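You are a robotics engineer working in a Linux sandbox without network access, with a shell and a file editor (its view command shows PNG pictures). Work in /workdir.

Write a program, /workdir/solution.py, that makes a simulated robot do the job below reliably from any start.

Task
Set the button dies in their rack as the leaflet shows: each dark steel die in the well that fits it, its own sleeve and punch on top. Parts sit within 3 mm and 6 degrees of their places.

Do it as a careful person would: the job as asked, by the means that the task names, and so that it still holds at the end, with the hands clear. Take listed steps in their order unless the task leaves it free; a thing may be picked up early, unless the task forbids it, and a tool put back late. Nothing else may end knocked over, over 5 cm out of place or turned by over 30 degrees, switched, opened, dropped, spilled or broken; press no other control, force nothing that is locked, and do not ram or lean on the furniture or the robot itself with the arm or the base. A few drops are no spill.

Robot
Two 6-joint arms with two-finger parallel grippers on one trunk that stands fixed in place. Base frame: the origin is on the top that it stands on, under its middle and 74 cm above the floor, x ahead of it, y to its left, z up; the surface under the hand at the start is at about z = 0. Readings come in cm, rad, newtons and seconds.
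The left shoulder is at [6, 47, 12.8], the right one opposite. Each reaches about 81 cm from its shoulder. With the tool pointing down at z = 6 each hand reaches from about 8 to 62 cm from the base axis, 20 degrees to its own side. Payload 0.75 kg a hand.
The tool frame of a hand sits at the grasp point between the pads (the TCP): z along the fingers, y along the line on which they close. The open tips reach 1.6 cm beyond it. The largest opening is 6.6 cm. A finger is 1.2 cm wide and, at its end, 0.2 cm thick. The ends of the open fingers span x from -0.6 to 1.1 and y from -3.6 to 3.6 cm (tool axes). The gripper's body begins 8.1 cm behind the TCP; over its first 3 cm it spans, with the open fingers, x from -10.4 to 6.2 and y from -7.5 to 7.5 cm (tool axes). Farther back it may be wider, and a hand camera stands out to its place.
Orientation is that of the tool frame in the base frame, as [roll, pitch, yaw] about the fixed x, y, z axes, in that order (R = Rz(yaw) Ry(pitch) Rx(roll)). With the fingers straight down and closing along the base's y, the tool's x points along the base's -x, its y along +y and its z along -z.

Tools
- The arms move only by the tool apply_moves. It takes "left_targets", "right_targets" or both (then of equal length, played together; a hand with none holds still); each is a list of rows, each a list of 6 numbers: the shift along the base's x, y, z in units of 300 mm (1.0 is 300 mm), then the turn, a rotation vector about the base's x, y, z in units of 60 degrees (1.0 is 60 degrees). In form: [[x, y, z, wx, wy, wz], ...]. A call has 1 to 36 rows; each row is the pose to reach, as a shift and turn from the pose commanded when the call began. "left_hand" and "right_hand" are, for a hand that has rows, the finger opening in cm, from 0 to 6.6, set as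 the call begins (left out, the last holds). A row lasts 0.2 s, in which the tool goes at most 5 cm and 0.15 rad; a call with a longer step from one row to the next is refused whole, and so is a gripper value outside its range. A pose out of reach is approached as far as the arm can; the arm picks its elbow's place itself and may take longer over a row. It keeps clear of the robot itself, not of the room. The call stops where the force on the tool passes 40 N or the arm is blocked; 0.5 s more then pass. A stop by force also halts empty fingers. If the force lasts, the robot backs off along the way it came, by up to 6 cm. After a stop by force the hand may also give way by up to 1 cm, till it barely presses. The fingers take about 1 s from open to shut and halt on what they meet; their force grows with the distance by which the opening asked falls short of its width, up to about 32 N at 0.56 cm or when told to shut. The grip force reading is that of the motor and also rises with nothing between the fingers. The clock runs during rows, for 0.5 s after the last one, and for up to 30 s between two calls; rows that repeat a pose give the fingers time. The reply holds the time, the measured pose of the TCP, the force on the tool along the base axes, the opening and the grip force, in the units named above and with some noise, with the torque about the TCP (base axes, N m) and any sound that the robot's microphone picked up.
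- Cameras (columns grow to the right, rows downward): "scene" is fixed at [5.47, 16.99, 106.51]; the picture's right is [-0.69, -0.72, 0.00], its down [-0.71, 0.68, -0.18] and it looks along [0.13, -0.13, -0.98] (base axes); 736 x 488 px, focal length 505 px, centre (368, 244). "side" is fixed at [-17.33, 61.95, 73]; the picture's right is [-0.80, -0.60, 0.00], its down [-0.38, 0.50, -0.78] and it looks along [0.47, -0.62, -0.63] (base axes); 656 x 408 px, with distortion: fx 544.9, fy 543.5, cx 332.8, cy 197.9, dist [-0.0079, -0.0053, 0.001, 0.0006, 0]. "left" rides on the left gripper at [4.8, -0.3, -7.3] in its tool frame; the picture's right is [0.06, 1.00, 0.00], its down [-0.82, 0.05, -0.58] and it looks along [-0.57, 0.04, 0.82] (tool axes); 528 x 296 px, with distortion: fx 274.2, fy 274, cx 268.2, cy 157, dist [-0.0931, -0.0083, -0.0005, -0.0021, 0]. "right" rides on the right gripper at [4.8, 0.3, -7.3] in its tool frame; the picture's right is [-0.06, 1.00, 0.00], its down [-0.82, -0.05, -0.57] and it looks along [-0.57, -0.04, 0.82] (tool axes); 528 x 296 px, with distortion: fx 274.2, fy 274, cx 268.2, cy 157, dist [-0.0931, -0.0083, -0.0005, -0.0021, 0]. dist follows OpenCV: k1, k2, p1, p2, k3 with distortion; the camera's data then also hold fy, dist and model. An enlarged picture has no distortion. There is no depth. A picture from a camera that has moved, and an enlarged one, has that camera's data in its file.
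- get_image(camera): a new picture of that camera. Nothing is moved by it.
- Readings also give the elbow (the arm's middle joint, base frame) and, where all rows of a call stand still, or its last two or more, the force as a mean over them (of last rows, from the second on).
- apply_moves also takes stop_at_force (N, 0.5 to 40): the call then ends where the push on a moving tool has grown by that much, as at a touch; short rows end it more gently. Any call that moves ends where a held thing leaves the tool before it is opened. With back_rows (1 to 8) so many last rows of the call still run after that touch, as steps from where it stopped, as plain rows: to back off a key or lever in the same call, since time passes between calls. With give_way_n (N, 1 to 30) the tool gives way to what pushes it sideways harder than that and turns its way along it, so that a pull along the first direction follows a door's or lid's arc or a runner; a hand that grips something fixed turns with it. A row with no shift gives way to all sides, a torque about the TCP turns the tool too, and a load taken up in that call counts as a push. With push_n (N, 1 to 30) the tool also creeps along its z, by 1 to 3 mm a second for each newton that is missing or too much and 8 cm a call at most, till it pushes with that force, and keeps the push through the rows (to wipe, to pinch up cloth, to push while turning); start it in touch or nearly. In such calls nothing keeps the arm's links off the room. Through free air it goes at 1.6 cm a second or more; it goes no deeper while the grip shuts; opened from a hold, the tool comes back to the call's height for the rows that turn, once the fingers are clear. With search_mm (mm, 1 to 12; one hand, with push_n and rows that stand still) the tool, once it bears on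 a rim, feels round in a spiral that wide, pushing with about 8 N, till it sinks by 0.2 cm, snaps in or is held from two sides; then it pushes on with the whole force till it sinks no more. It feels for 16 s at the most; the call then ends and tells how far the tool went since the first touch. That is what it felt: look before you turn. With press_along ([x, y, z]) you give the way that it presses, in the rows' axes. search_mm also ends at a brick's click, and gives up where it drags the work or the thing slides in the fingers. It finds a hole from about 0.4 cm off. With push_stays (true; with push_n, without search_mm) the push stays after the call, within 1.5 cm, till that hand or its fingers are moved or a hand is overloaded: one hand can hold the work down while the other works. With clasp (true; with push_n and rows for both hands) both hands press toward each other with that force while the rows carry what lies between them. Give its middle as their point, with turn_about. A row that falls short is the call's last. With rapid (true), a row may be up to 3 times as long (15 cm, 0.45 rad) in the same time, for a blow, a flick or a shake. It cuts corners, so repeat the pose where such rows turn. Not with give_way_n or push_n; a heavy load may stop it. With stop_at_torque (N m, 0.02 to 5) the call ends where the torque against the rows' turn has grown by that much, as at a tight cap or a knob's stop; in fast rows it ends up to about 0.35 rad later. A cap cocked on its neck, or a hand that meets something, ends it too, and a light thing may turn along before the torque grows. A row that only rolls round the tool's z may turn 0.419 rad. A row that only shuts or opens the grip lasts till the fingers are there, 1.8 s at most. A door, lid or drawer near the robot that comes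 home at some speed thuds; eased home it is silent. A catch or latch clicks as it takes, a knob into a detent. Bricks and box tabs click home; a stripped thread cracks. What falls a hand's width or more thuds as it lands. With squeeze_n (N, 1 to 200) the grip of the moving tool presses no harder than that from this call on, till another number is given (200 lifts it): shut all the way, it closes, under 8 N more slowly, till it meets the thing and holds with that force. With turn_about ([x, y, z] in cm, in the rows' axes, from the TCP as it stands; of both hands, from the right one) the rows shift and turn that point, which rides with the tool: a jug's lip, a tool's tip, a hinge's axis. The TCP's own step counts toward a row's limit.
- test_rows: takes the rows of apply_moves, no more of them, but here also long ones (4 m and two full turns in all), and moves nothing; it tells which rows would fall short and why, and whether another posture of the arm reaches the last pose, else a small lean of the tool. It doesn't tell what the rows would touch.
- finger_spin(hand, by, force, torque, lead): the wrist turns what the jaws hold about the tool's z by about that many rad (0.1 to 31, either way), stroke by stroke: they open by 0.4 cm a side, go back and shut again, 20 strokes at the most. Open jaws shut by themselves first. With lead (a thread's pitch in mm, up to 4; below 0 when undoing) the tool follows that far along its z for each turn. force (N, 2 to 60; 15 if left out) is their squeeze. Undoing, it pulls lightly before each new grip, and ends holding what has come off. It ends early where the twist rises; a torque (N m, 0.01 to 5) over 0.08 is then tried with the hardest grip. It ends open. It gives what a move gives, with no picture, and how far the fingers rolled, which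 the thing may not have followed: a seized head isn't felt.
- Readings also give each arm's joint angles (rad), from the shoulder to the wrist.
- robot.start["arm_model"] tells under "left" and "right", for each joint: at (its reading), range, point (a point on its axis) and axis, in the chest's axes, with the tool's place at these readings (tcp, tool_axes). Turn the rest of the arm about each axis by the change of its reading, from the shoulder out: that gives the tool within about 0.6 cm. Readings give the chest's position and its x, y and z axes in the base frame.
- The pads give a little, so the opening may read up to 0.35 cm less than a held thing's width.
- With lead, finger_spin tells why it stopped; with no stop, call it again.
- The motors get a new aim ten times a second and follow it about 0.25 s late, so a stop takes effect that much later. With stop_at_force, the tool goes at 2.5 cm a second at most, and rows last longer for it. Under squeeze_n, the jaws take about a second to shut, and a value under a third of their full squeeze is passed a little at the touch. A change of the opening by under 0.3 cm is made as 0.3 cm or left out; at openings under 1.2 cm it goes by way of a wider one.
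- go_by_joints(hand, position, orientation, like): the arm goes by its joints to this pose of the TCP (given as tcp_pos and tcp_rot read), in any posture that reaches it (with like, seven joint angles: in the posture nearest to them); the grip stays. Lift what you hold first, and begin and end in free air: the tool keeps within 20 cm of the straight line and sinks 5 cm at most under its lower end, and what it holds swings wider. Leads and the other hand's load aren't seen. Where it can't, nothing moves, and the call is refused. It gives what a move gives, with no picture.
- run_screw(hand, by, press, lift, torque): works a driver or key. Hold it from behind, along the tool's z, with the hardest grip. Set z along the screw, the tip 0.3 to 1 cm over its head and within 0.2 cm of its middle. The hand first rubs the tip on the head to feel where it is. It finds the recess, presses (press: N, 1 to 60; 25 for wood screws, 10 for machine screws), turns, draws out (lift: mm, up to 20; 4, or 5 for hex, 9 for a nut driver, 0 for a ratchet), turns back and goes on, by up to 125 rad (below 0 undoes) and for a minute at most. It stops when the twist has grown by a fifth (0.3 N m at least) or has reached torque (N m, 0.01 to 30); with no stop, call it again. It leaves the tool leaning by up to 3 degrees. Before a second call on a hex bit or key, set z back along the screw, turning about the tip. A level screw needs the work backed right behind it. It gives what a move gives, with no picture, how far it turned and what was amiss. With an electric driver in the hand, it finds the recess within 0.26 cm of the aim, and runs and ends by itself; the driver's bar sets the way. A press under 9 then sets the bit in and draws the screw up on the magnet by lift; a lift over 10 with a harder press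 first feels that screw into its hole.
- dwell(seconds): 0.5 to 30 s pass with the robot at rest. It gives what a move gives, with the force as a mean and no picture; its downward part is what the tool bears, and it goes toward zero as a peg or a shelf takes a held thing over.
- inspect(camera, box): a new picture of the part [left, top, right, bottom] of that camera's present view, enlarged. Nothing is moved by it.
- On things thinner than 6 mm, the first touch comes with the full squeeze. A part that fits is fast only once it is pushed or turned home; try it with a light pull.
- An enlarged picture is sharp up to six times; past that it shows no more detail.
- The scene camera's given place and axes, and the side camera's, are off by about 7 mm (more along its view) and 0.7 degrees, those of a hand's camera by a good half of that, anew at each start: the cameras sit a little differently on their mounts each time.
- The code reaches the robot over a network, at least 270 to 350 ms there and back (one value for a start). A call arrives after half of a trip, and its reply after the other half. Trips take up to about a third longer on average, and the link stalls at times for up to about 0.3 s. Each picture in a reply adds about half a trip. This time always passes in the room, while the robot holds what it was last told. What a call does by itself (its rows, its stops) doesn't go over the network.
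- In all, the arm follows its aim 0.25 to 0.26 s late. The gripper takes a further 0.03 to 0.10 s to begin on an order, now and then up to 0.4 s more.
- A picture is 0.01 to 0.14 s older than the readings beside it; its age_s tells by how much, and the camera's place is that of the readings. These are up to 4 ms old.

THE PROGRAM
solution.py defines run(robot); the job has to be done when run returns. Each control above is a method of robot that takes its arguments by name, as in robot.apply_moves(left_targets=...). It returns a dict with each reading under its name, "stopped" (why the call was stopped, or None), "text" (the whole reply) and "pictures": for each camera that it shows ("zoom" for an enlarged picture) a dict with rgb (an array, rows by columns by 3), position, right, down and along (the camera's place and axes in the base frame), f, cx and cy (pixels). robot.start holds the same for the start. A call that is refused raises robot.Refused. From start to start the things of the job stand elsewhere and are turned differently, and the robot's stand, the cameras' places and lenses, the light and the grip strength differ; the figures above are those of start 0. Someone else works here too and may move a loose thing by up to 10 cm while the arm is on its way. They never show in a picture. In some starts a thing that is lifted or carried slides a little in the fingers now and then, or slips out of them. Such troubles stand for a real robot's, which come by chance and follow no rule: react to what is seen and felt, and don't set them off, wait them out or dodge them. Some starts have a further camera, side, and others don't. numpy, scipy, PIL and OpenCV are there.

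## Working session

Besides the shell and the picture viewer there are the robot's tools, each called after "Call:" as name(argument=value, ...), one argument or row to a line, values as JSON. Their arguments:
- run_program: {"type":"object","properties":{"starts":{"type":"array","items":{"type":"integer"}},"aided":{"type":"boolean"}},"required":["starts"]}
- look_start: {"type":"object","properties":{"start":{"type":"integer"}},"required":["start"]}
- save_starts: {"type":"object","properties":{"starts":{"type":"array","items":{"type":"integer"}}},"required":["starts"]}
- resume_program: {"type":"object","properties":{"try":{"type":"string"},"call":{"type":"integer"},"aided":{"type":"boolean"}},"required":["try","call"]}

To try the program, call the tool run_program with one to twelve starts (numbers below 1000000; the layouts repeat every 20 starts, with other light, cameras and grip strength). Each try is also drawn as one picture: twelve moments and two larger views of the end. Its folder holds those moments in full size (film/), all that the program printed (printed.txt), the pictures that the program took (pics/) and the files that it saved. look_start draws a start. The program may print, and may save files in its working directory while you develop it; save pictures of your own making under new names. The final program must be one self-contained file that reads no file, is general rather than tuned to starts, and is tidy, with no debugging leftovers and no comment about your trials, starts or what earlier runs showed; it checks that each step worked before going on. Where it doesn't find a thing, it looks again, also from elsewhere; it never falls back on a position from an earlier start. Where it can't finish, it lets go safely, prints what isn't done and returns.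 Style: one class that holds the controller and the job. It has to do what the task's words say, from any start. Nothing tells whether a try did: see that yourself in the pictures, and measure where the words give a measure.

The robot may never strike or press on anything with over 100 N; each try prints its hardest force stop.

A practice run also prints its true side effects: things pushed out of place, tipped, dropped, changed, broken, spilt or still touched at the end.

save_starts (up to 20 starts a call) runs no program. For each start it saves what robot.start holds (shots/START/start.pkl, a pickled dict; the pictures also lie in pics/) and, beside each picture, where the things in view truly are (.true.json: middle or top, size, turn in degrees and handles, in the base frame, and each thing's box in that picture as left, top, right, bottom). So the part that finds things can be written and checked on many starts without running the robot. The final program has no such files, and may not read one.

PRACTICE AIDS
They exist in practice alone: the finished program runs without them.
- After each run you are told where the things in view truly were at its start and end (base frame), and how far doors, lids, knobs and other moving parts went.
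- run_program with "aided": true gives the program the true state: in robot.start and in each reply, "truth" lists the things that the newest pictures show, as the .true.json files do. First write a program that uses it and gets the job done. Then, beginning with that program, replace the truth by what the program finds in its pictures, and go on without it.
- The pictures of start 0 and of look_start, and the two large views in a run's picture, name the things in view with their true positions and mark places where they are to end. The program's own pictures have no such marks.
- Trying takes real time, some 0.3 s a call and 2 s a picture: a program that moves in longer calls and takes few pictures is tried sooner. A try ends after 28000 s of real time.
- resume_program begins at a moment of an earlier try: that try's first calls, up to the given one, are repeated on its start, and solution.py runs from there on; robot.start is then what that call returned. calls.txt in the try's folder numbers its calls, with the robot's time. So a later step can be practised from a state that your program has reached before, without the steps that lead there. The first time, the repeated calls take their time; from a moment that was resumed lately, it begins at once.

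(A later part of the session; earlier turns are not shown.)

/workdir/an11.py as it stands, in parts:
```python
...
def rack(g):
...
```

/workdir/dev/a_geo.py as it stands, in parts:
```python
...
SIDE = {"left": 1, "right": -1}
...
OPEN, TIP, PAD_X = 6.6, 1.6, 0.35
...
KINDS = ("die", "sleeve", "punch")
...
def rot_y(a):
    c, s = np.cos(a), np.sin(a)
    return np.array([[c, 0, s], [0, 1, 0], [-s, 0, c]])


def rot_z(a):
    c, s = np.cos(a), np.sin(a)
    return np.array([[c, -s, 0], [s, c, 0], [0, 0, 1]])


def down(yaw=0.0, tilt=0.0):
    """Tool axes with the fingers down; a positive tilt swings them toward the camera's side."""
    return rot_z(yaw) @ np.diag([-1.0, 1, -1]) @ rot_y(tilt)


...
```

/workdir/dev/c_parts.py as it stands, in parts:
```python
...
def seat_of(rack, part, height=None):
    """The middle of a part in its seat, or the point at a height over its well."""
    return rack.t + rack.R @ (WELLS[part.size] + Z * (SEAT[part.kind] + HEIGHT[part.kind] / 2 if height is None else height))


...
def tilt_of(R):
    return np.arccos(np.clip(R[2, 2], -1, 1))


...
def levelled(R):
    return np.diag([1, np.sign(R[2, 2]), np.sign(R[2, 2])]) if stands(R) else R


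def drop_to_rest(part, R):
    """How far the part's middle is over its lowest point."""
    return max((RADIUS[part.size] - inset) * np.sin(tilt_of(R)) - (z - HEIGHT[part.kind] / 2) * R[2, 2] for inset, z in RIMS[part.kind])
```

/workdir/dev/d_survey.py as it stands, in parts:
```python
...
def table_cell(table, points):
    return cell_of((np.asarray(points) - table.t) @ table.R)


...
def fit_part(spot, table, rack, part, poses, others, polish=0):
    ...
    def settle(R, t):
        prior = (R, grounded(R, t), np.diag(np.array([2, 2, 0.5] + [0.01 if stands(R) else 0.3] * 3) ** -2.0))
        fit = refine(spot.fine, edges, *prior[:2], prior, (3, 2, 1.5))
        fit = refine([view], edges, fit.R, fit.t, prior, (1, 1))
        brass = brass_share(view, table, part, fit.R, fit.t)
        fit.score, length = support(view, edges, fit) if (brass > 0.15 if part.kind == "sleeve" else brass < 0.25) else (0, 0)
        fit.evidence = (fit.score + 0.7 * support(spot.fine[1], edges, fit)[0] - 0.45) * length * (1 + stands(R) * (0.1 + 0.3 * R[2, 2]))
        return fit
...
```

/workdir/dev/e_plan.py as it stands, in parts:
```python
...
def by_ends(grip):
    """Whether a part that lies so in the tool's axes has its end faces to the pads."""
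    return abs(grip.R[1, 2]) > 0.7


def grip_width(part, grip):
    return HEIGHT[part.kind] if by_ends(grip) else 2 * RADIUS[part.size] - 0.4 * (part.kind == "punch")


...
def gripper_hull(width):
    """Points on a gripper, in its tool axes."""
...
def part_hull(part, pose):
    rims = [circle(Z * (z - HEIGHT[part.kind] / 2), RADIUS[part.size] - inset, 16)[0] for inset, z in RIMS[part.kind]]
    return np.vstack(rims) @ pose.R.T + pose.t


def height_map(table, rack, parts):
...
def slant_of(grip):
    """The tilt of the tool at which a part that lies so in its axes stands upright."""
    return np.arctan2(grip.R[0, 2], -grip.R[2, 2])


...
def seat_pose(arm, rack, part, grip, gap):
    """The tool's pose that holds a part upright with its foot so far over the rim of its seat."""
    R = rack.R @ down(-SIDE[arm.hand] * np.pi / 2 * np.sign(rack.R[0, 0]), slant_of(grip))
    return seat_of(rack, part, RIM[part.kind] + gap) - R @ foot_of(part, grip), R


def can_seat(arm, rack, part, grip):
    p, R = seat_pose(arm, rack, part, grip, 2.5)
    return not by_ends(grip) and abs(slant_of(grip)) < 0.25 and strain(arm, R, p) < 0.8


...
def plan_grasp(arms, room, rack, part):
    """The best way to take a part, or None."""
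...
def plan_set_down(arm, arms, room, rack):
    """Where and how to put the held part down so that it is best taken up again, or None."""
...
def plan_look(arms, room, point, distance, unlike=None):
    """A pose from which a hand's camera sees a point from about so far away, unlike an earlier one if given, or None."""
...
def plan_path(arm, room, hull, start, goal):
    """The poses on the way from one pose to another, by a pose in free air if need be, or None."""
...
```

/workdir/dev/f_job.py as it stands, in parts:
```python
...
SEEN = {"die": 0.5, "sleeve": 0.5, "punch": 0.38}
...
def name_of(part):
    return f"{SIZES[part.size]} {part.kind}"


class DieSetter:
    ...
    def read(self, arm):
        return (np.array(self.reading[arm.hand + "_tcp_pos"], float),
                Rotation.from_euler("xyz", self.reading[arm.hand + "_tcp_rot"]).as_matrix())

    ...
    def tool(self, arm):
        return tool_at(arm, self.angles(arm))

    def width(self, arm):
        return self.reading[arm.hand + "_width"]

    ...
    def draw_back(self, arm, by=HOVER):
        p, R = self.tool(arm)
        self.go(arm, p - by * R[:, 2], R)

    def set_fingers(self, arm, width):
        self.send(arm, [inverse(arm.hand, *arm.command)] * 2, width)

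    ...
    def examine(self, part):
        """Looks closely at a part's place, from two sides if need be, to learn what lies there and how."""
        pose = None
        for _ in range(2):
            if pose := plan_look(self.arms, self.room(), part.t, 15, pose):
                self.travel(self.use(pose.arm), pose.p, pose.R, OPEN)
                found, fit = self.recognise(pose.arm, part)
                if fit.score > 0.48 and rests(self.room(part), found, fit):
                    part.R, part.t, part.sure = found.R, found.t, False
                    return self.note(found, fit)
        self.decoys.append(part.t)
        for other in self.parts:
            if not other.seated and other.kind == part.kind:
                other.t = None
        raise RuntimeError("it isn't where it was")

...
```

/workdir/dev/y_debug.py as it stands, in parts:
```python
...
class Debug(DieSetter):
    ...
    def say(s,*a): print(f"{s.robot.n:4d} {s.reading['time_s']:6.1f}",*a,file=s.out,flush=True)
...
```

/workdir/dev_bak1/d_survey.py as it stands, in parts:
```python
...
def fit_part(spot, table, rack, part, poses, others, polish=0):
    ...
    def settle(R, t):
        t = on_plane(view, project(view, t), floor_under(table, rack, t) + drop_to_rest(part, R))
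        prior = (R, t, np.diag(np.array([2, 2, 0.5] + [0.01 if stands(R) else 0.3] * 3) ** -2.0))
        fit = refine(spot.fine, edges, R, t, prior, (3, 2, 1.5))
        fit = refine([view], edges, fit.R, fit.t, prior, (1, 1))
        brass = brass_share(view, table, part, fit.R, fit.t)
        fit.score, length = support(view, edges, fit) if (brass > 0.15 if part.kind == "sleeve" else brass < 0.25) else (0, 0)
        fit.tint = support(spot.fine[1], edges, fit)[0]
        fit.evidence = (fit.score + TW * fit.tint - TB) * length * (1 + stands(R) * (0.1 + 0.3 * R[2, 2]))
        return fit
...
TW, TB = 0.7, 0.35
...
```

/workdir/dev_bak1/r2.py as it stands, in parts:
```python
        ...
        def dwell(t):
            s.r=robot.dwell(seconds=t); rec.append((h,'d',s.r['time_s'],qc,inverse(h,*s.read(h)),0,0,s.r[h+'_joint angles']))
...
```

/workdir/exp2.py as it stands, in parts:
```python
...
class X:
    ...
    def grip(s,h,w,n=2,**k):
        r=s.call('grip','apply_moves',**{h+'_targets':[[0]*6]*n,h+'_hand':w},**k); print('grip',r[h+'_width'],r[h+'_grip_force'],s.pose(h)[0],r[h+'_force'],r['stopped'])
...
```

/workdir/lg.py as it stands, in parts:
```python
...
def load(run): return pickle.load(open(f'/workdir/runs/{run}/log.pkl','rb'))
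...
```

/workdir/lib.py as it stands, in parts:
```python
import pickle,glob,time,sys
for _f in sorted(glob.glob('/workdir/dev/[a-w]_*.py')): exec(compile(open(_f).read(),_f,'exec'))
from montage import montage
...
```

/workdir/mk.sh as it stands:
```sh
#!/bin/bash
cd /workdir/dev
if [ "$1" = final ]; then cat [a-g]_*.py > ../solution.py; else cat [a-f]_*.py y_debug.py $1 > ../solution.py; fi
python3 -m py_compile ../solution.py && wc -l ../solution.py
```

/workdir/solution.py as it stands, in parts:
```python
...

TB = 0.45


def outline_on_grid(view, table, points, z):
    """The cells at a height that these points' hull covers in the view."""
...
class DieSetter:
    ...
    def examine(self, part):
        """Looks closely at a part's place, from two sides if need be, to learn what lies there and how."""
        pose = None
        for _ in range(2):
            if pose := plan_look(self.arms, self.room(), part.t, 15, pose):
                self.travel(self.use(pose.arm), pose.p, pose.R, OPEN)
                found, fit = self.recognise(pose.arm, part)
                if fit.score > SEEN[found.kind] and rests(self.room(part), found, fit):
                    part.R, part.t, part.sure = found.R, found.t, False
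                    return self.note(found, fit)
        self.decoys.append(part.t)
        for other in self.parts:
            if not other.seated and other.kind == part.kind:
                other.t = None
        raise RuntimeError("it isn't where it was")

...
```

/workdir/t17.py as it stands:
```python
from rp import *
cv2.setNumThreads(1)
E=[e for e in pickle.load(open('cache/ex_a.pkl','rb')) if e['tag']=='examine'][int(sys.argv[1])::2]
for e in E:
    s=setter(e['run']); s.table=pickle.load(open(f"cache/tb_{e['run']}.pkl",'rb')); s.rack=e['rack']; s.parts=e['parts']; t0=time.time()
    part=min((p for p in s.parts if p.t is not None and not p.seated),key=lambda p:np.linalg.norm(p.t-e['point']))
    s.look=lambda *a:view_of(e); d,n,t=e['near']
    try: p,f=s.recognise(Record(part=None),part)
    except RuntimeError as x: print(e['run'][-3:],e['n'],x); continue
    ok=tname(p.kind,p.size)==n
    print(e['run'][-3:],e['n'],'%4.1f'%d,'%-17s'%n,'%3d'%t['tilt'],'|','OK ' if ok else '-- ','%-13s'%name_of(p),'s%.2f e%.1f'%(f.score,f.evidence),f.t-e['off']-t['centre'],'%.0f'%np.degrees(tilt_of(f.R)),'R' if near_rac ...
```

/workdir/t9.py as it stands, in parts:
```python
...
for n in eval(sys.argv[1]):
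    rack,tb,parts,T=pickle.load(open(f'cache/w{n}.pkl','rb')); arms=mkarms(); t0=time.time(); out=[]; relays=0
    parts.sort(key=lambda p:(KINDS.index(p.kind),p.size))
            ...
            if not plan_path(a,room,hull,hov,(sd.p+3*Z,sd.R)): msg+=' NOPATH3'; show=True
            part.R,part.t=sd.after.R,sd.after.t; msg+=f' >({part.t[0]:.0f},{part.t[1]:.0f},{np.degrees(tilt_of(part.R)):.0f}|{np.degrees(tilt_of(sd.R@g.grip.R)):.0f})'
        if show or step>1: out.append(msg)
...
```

View /workdir/view/a.png

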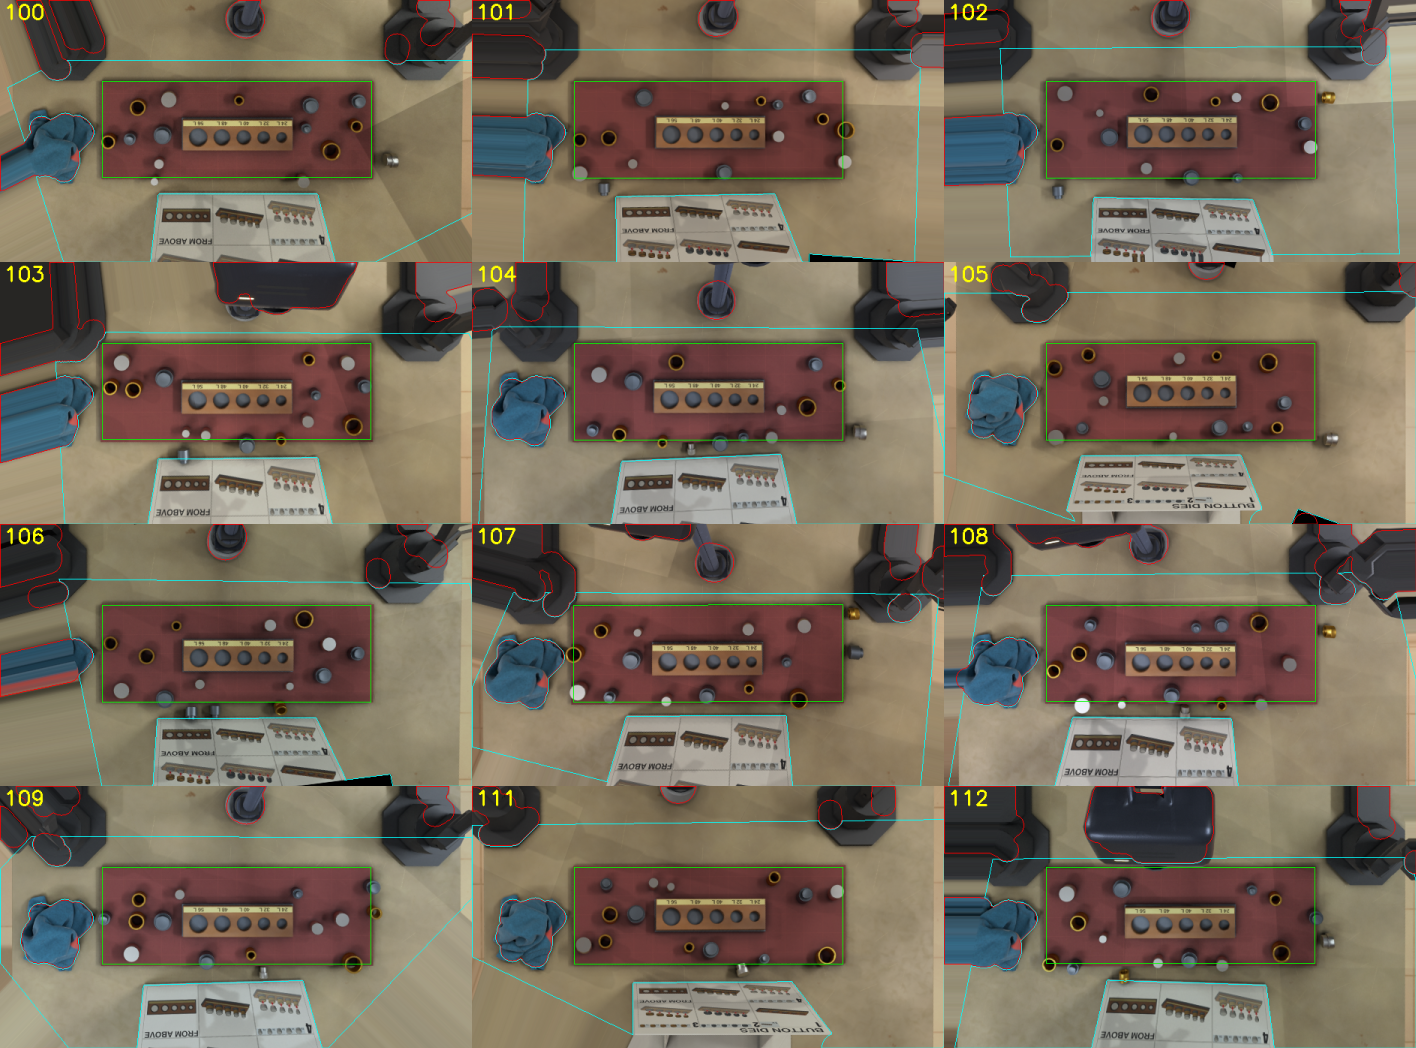

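```bash
cd /workdir; cat > ed.py <<'EOF'
def sub(f,a,b,n=1):
    s=open(f).read(); assert s.count(a)>=1,(f,a); assert n==0 or s.count(a)==n,(f,a,s.count(a)); open(f,'w').write(s.replace(a,b))
def between(f,a,b,new):
    s=open(f).read(); i=s.index(a); j=s.index(b,i) if b else len(s); open(f,'w').write(s[:i]+new+s[j:])
A,B,C,D,E,F,G=['/workdir/dev/'+n for n in('a_geo.py','b_vis.py','c_parts.py','d_survey.py','e_plan.py','f_job.py','y_debug.py')]
EOF
python3 - <<'EOF'
from ed import *
sub(F,"if fit.score > SEEN[found.kind] and rests","if fit.score > 0.48 and rests")
sub(D,"- TB) * length","- 0.45) * length"); sub(D,"TB = 0.45\n\n\n","")
sub('t5.py',"import os; TB=float(os.environ.get('TB',TB)); ",""); sub('t17.py',"import os; TB=float(os.environ.get('TB',TB))\n","")
EOF
cat > t22.py <<'EOF'
from lib import *
cv2.setNumThreads(1)
def mkarms(): return [Record(hand=h,eye=np.array([4.8,0,-7.3]),error=np.zeros(8),parked=False) for h in SIDE]
rng=np.random.default_rng(int(sys.argv[1])); t00=time.time(); stat={}
while time.time()-t00<float(sys.argv[2]):
    n=rng.integers(20); rack,tb,parts,T=pickle.load(open(f'cache/w{n}.pkl','rb')); arms=mkarms(); out=[]
    parts.sort(key=lambda p:(KINDS.index(p.kind),rng.random())); k=rng.integers(15); part=parts[k]
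    for p in parts[:k]: p.R,p.t=np.eye(3),seat_of(rack,p)
    room=height_map(tb,rack,[p for p in parts if p is not part]); mode=rng.choice(['table','beside','rack'])
    for _ in range(200):
        R=rot_z(rng.random()*7)@rot_y(rng.choice([0,np.pi,np.pi/2,np.pi/2])); R=levelled(R)
        if part.kind=='sleeve' and R[2,2]<-.5: R=np.eye(3)
        xy=rack.t[:2]+rng.uniform(-1,1,2)*{'table':[16,42],'beside':[7,17],'rack':[3.5,13.5]}[mode]
        pts=part_hull(part,Record(R=R,t=np.r_[xy,0])); h=room.heights[table_cell(tb,pts)]
        if mode=='rack': t=np.r_[xy,(h-pts[:,2]).max()]; break
        t=np.r_[xy,h.min()+drop_to_rest(part,R)]
        if h.max()<1.3 and (h-pts[:,2]-t[2]).max()<.05: break
    part.R,part.t=R,t; msg=f'{n} {mode} {part.kind}{part.size}({t[0]-rack.t[0]:.1f},{t[1]-rack.t[1]:.1f},{t[2]:.1f}|{np.degrees(tilt_of(R)):.0f})'; res='LOOP'
    if not plan_look(arms,height_map(tb,rack,parts),t,15): msg+=' NOLOOK'; print(msg)
    for step in range(5):
        g=plan_grasp(arms,room,rack,part)
        if not g: res='NOGRASP'; msg+=' loose near %d'%sum(np.linalg.norm(p.t-part.t)<7 for p in parts[k+1:]); break
        a=g.arm; a.part=part; a.grip=g.grip
        msg+=f' {a.hand[0]}:sl{np.degrees(slant_of(g.grip)):.0f}{"E" if by_ends(g.grip) else ""} c{g.cost:.0f}'
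        park=(np.array([22,61*SIDE[a.hand],27.]),down(.7*SIDE[a.hand])); hov=(g.p-4*g.R[:,2],g.R)
        if not plan_path(a,height_map(tb,rack,parts),gripper_hull(g.width),park,hov): res='NOPATH1'; break
        hull=np.vstack([gripper_hull(grip_width(part,g.grip)),part_hull(part,g.grip)]); hov=(g.p+1.5*Z-2.5*g.R[:,2],g.R)
        if can_seat(a,rack,part,g.grip):
            res=f'ok{step}' if plan_path(a,room,hull,hov,seat_pose(a,rack,part,g.grip,2)) else 'NOPATH2'; break
        sd=plan_set_down(a,arms,room,rack)
        if not sd: res='NOSET'; break
        if not plan_path(a,room,hull,hov,(sd.p+2.5*Z,sd.R)): res='NOPATH3'; break
        part.R,part.t=sd.after.R,sd.after.t; msg+=f' >({part.t[0]:.0f},{part.t[1]:.0f},{np.degrees(tilt_of(part.R)):.0f}|{np.degrees(tilt_of(sd.R@g.grip.R)):.0f})'
    stat[str(mode),res]=stat.get((str(mode),res),0)+1
    if res[:2]!='ok' or step>2: print(res,msg,flush=True)
print(sorted(stat.items()))
EOF
(python3 t22.py 0 420 > o0.txt 2>&1 &) ; timeout 560 python3 t22.py 1 420 > o1.txt 2>&1; sleep 30; cat o0.txt o1.txt | cut -c1-330
```

```text
ok3 8 beside die0(6.1,-4.8,2.9|180) r:sl145 c33 >(21,7,180|180) l:sl-130 c25 >(32,28,90|90) l:sl-50 c8 >(21,9,0|0) l:sl0 c0
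NOGRASP 11 rack sleeve0(3.1,-1.1,4.7|90) loose near 0
ok3 10 beside punch3(7.0,-2.6,2.6|180) r:sl145 c32 >(21,-6,180|180) r:sl-135 c29 >(40,-9,90|90) l:sl40 c8 >(21,7,0|0) r:sl0 c0
ok3 0 beside punch3(6.6,2.5,2.6|180) l:sl150 c33 >(21,-6,180|180) r:sl-135 c29 >(30,-22,90|90) r:sl-50 c8 >(40,-11,0|0) r:sl0 c0
ok3 3 beside punch2(6.5,5.4,2.6|180) l:sl145 c31 >(16,9,180|180) l:sl-135 c29 >(24,18,90|90) l:sl35 c8 >(35,2,0|0) l:sl0 c0
ok3 19 beside punch0(6.3,-1.1,2.6|180) l:sl-175 c34 >(34,23,180|174) l:sl-135 c29 >(34,23,90|90) l:sl40 c8 >(34,23,0|0) l:sl0 c0
[(('beside', 'ok0'), 20), (('beside', 'ok1'), 17), (('beside', 'ok2'), 9), (('beside', 'ok3'), 5), (('rack', 'NOGRASP'), 1), (('rack', 'ok0'), 14), (('rack', 'ok1'), 26), (('rack', 'ok2'), 15), (('table', 'ok0'), 15), (('table', 'ok1'), 27), (('table', 'ok2'), 19)]
NOGRASP 6 beside die1(6.4,10.3,2.7|90) loose near 1
ok3 3 beside punch3(6.8,-4.0,2.6|180) r:sl150 c33 >(16,-9,180|180) r:sl-135 c29 >(23,-22,90|90) r:sl-45 c8 >(16,-9,0|0) r:sl0 c0
ok3 11 table die1(7.0,4.5,2.9|180) l:sl145 c29 >(26,15,180|180) l:sl-130 c25 >(26,15,90|90) l:sl35 c8 >(26,15,0|0) l:sl0 c0
ok3 16 table die1(6.8,-9.9,2.9|180) r:sl-155 c32 >(26,-3,180|178) r:sl-130 c25 >(45,-7,90|95) l:sl40 c8 >(26,-1,0|0) l:sl0 c0
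ok3 15 rack punch1(2.3,9.3,7.0|180) l:sl165 c39 >(26,17,180|176) l:sl-135 c29 >(26,19,90|90) l:sl-55 c10 >(45,15,0|1) l:sl0 c0
ok3 1 beside die2(6.7,8.3,2.9|180) r:sl140 c29 >(21,-7,180|180) r:sl-130 c25 >(40,-11,90|90) l:sl40 c8 >(40,10,0|0) l:sl0 c0
[(('beside', 'NOGRASP'), 1), (('beside', 'ok0'), 11), (('beside', 'ok1'), 16), (('beside', 'ok2'), 17), (('beside', 'ok3'), 2), (('rack', 'ok0'), 18), (('rack', 'ok1'), 25), (('rack', 'ok2'), 16), (('rack', 'ok3'), 1), (('table', 'ok0'), 15), (('table', 'ok1'), 22), (('table', 'ok2'), 15), (('table', 'ok3'), 2)]
```

```bash
cd /workdir; cat > dev/z_drop.py <<'EOF'


class Debug(Debug):
    """Opens the fingers in mid-carry now and then, to exercise the recovery."""
    rng=None; drops=0
    def follow(s,arm,poses,width=None):
        import sys
        if s.rng is None: s.rng=np.random.default_rng(int(abs(s.robot.start['left_tcp_pos'][0]*1e4+s.robot.start['pictures']['scene']['position'][1]*1e3)))
        f=sys._getframe(2).f_code.co_name,sys._getframe(3).f_code.co_name
        if arm.part and f==('travel','seat') and s.drops<3 and s.rng.random()<0.22:
            k=max(1,int(len(poses)*s.rng.uniform(.3,1.05))); super().follow(arm,poses[:k],width); s.drops+=1
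            s.say('  INJECT',name_of(arm.part),s.tool(arm)[0]-s.rack.t); part,arm.part=arm.part,None
            s.set_fingers(arm,min(s.width(arm)+.8,OPEN)); s.robot.dwell(seconds=1); s.draw_back(arm,2); arm.part=part; s.set_fingers(arm,0); raise RuntimeError('injected but still held')
        super().follow(arm,poses,width)
EOF
./mk.sh z_drop.py
```

```text
1512 ../solution.py
```

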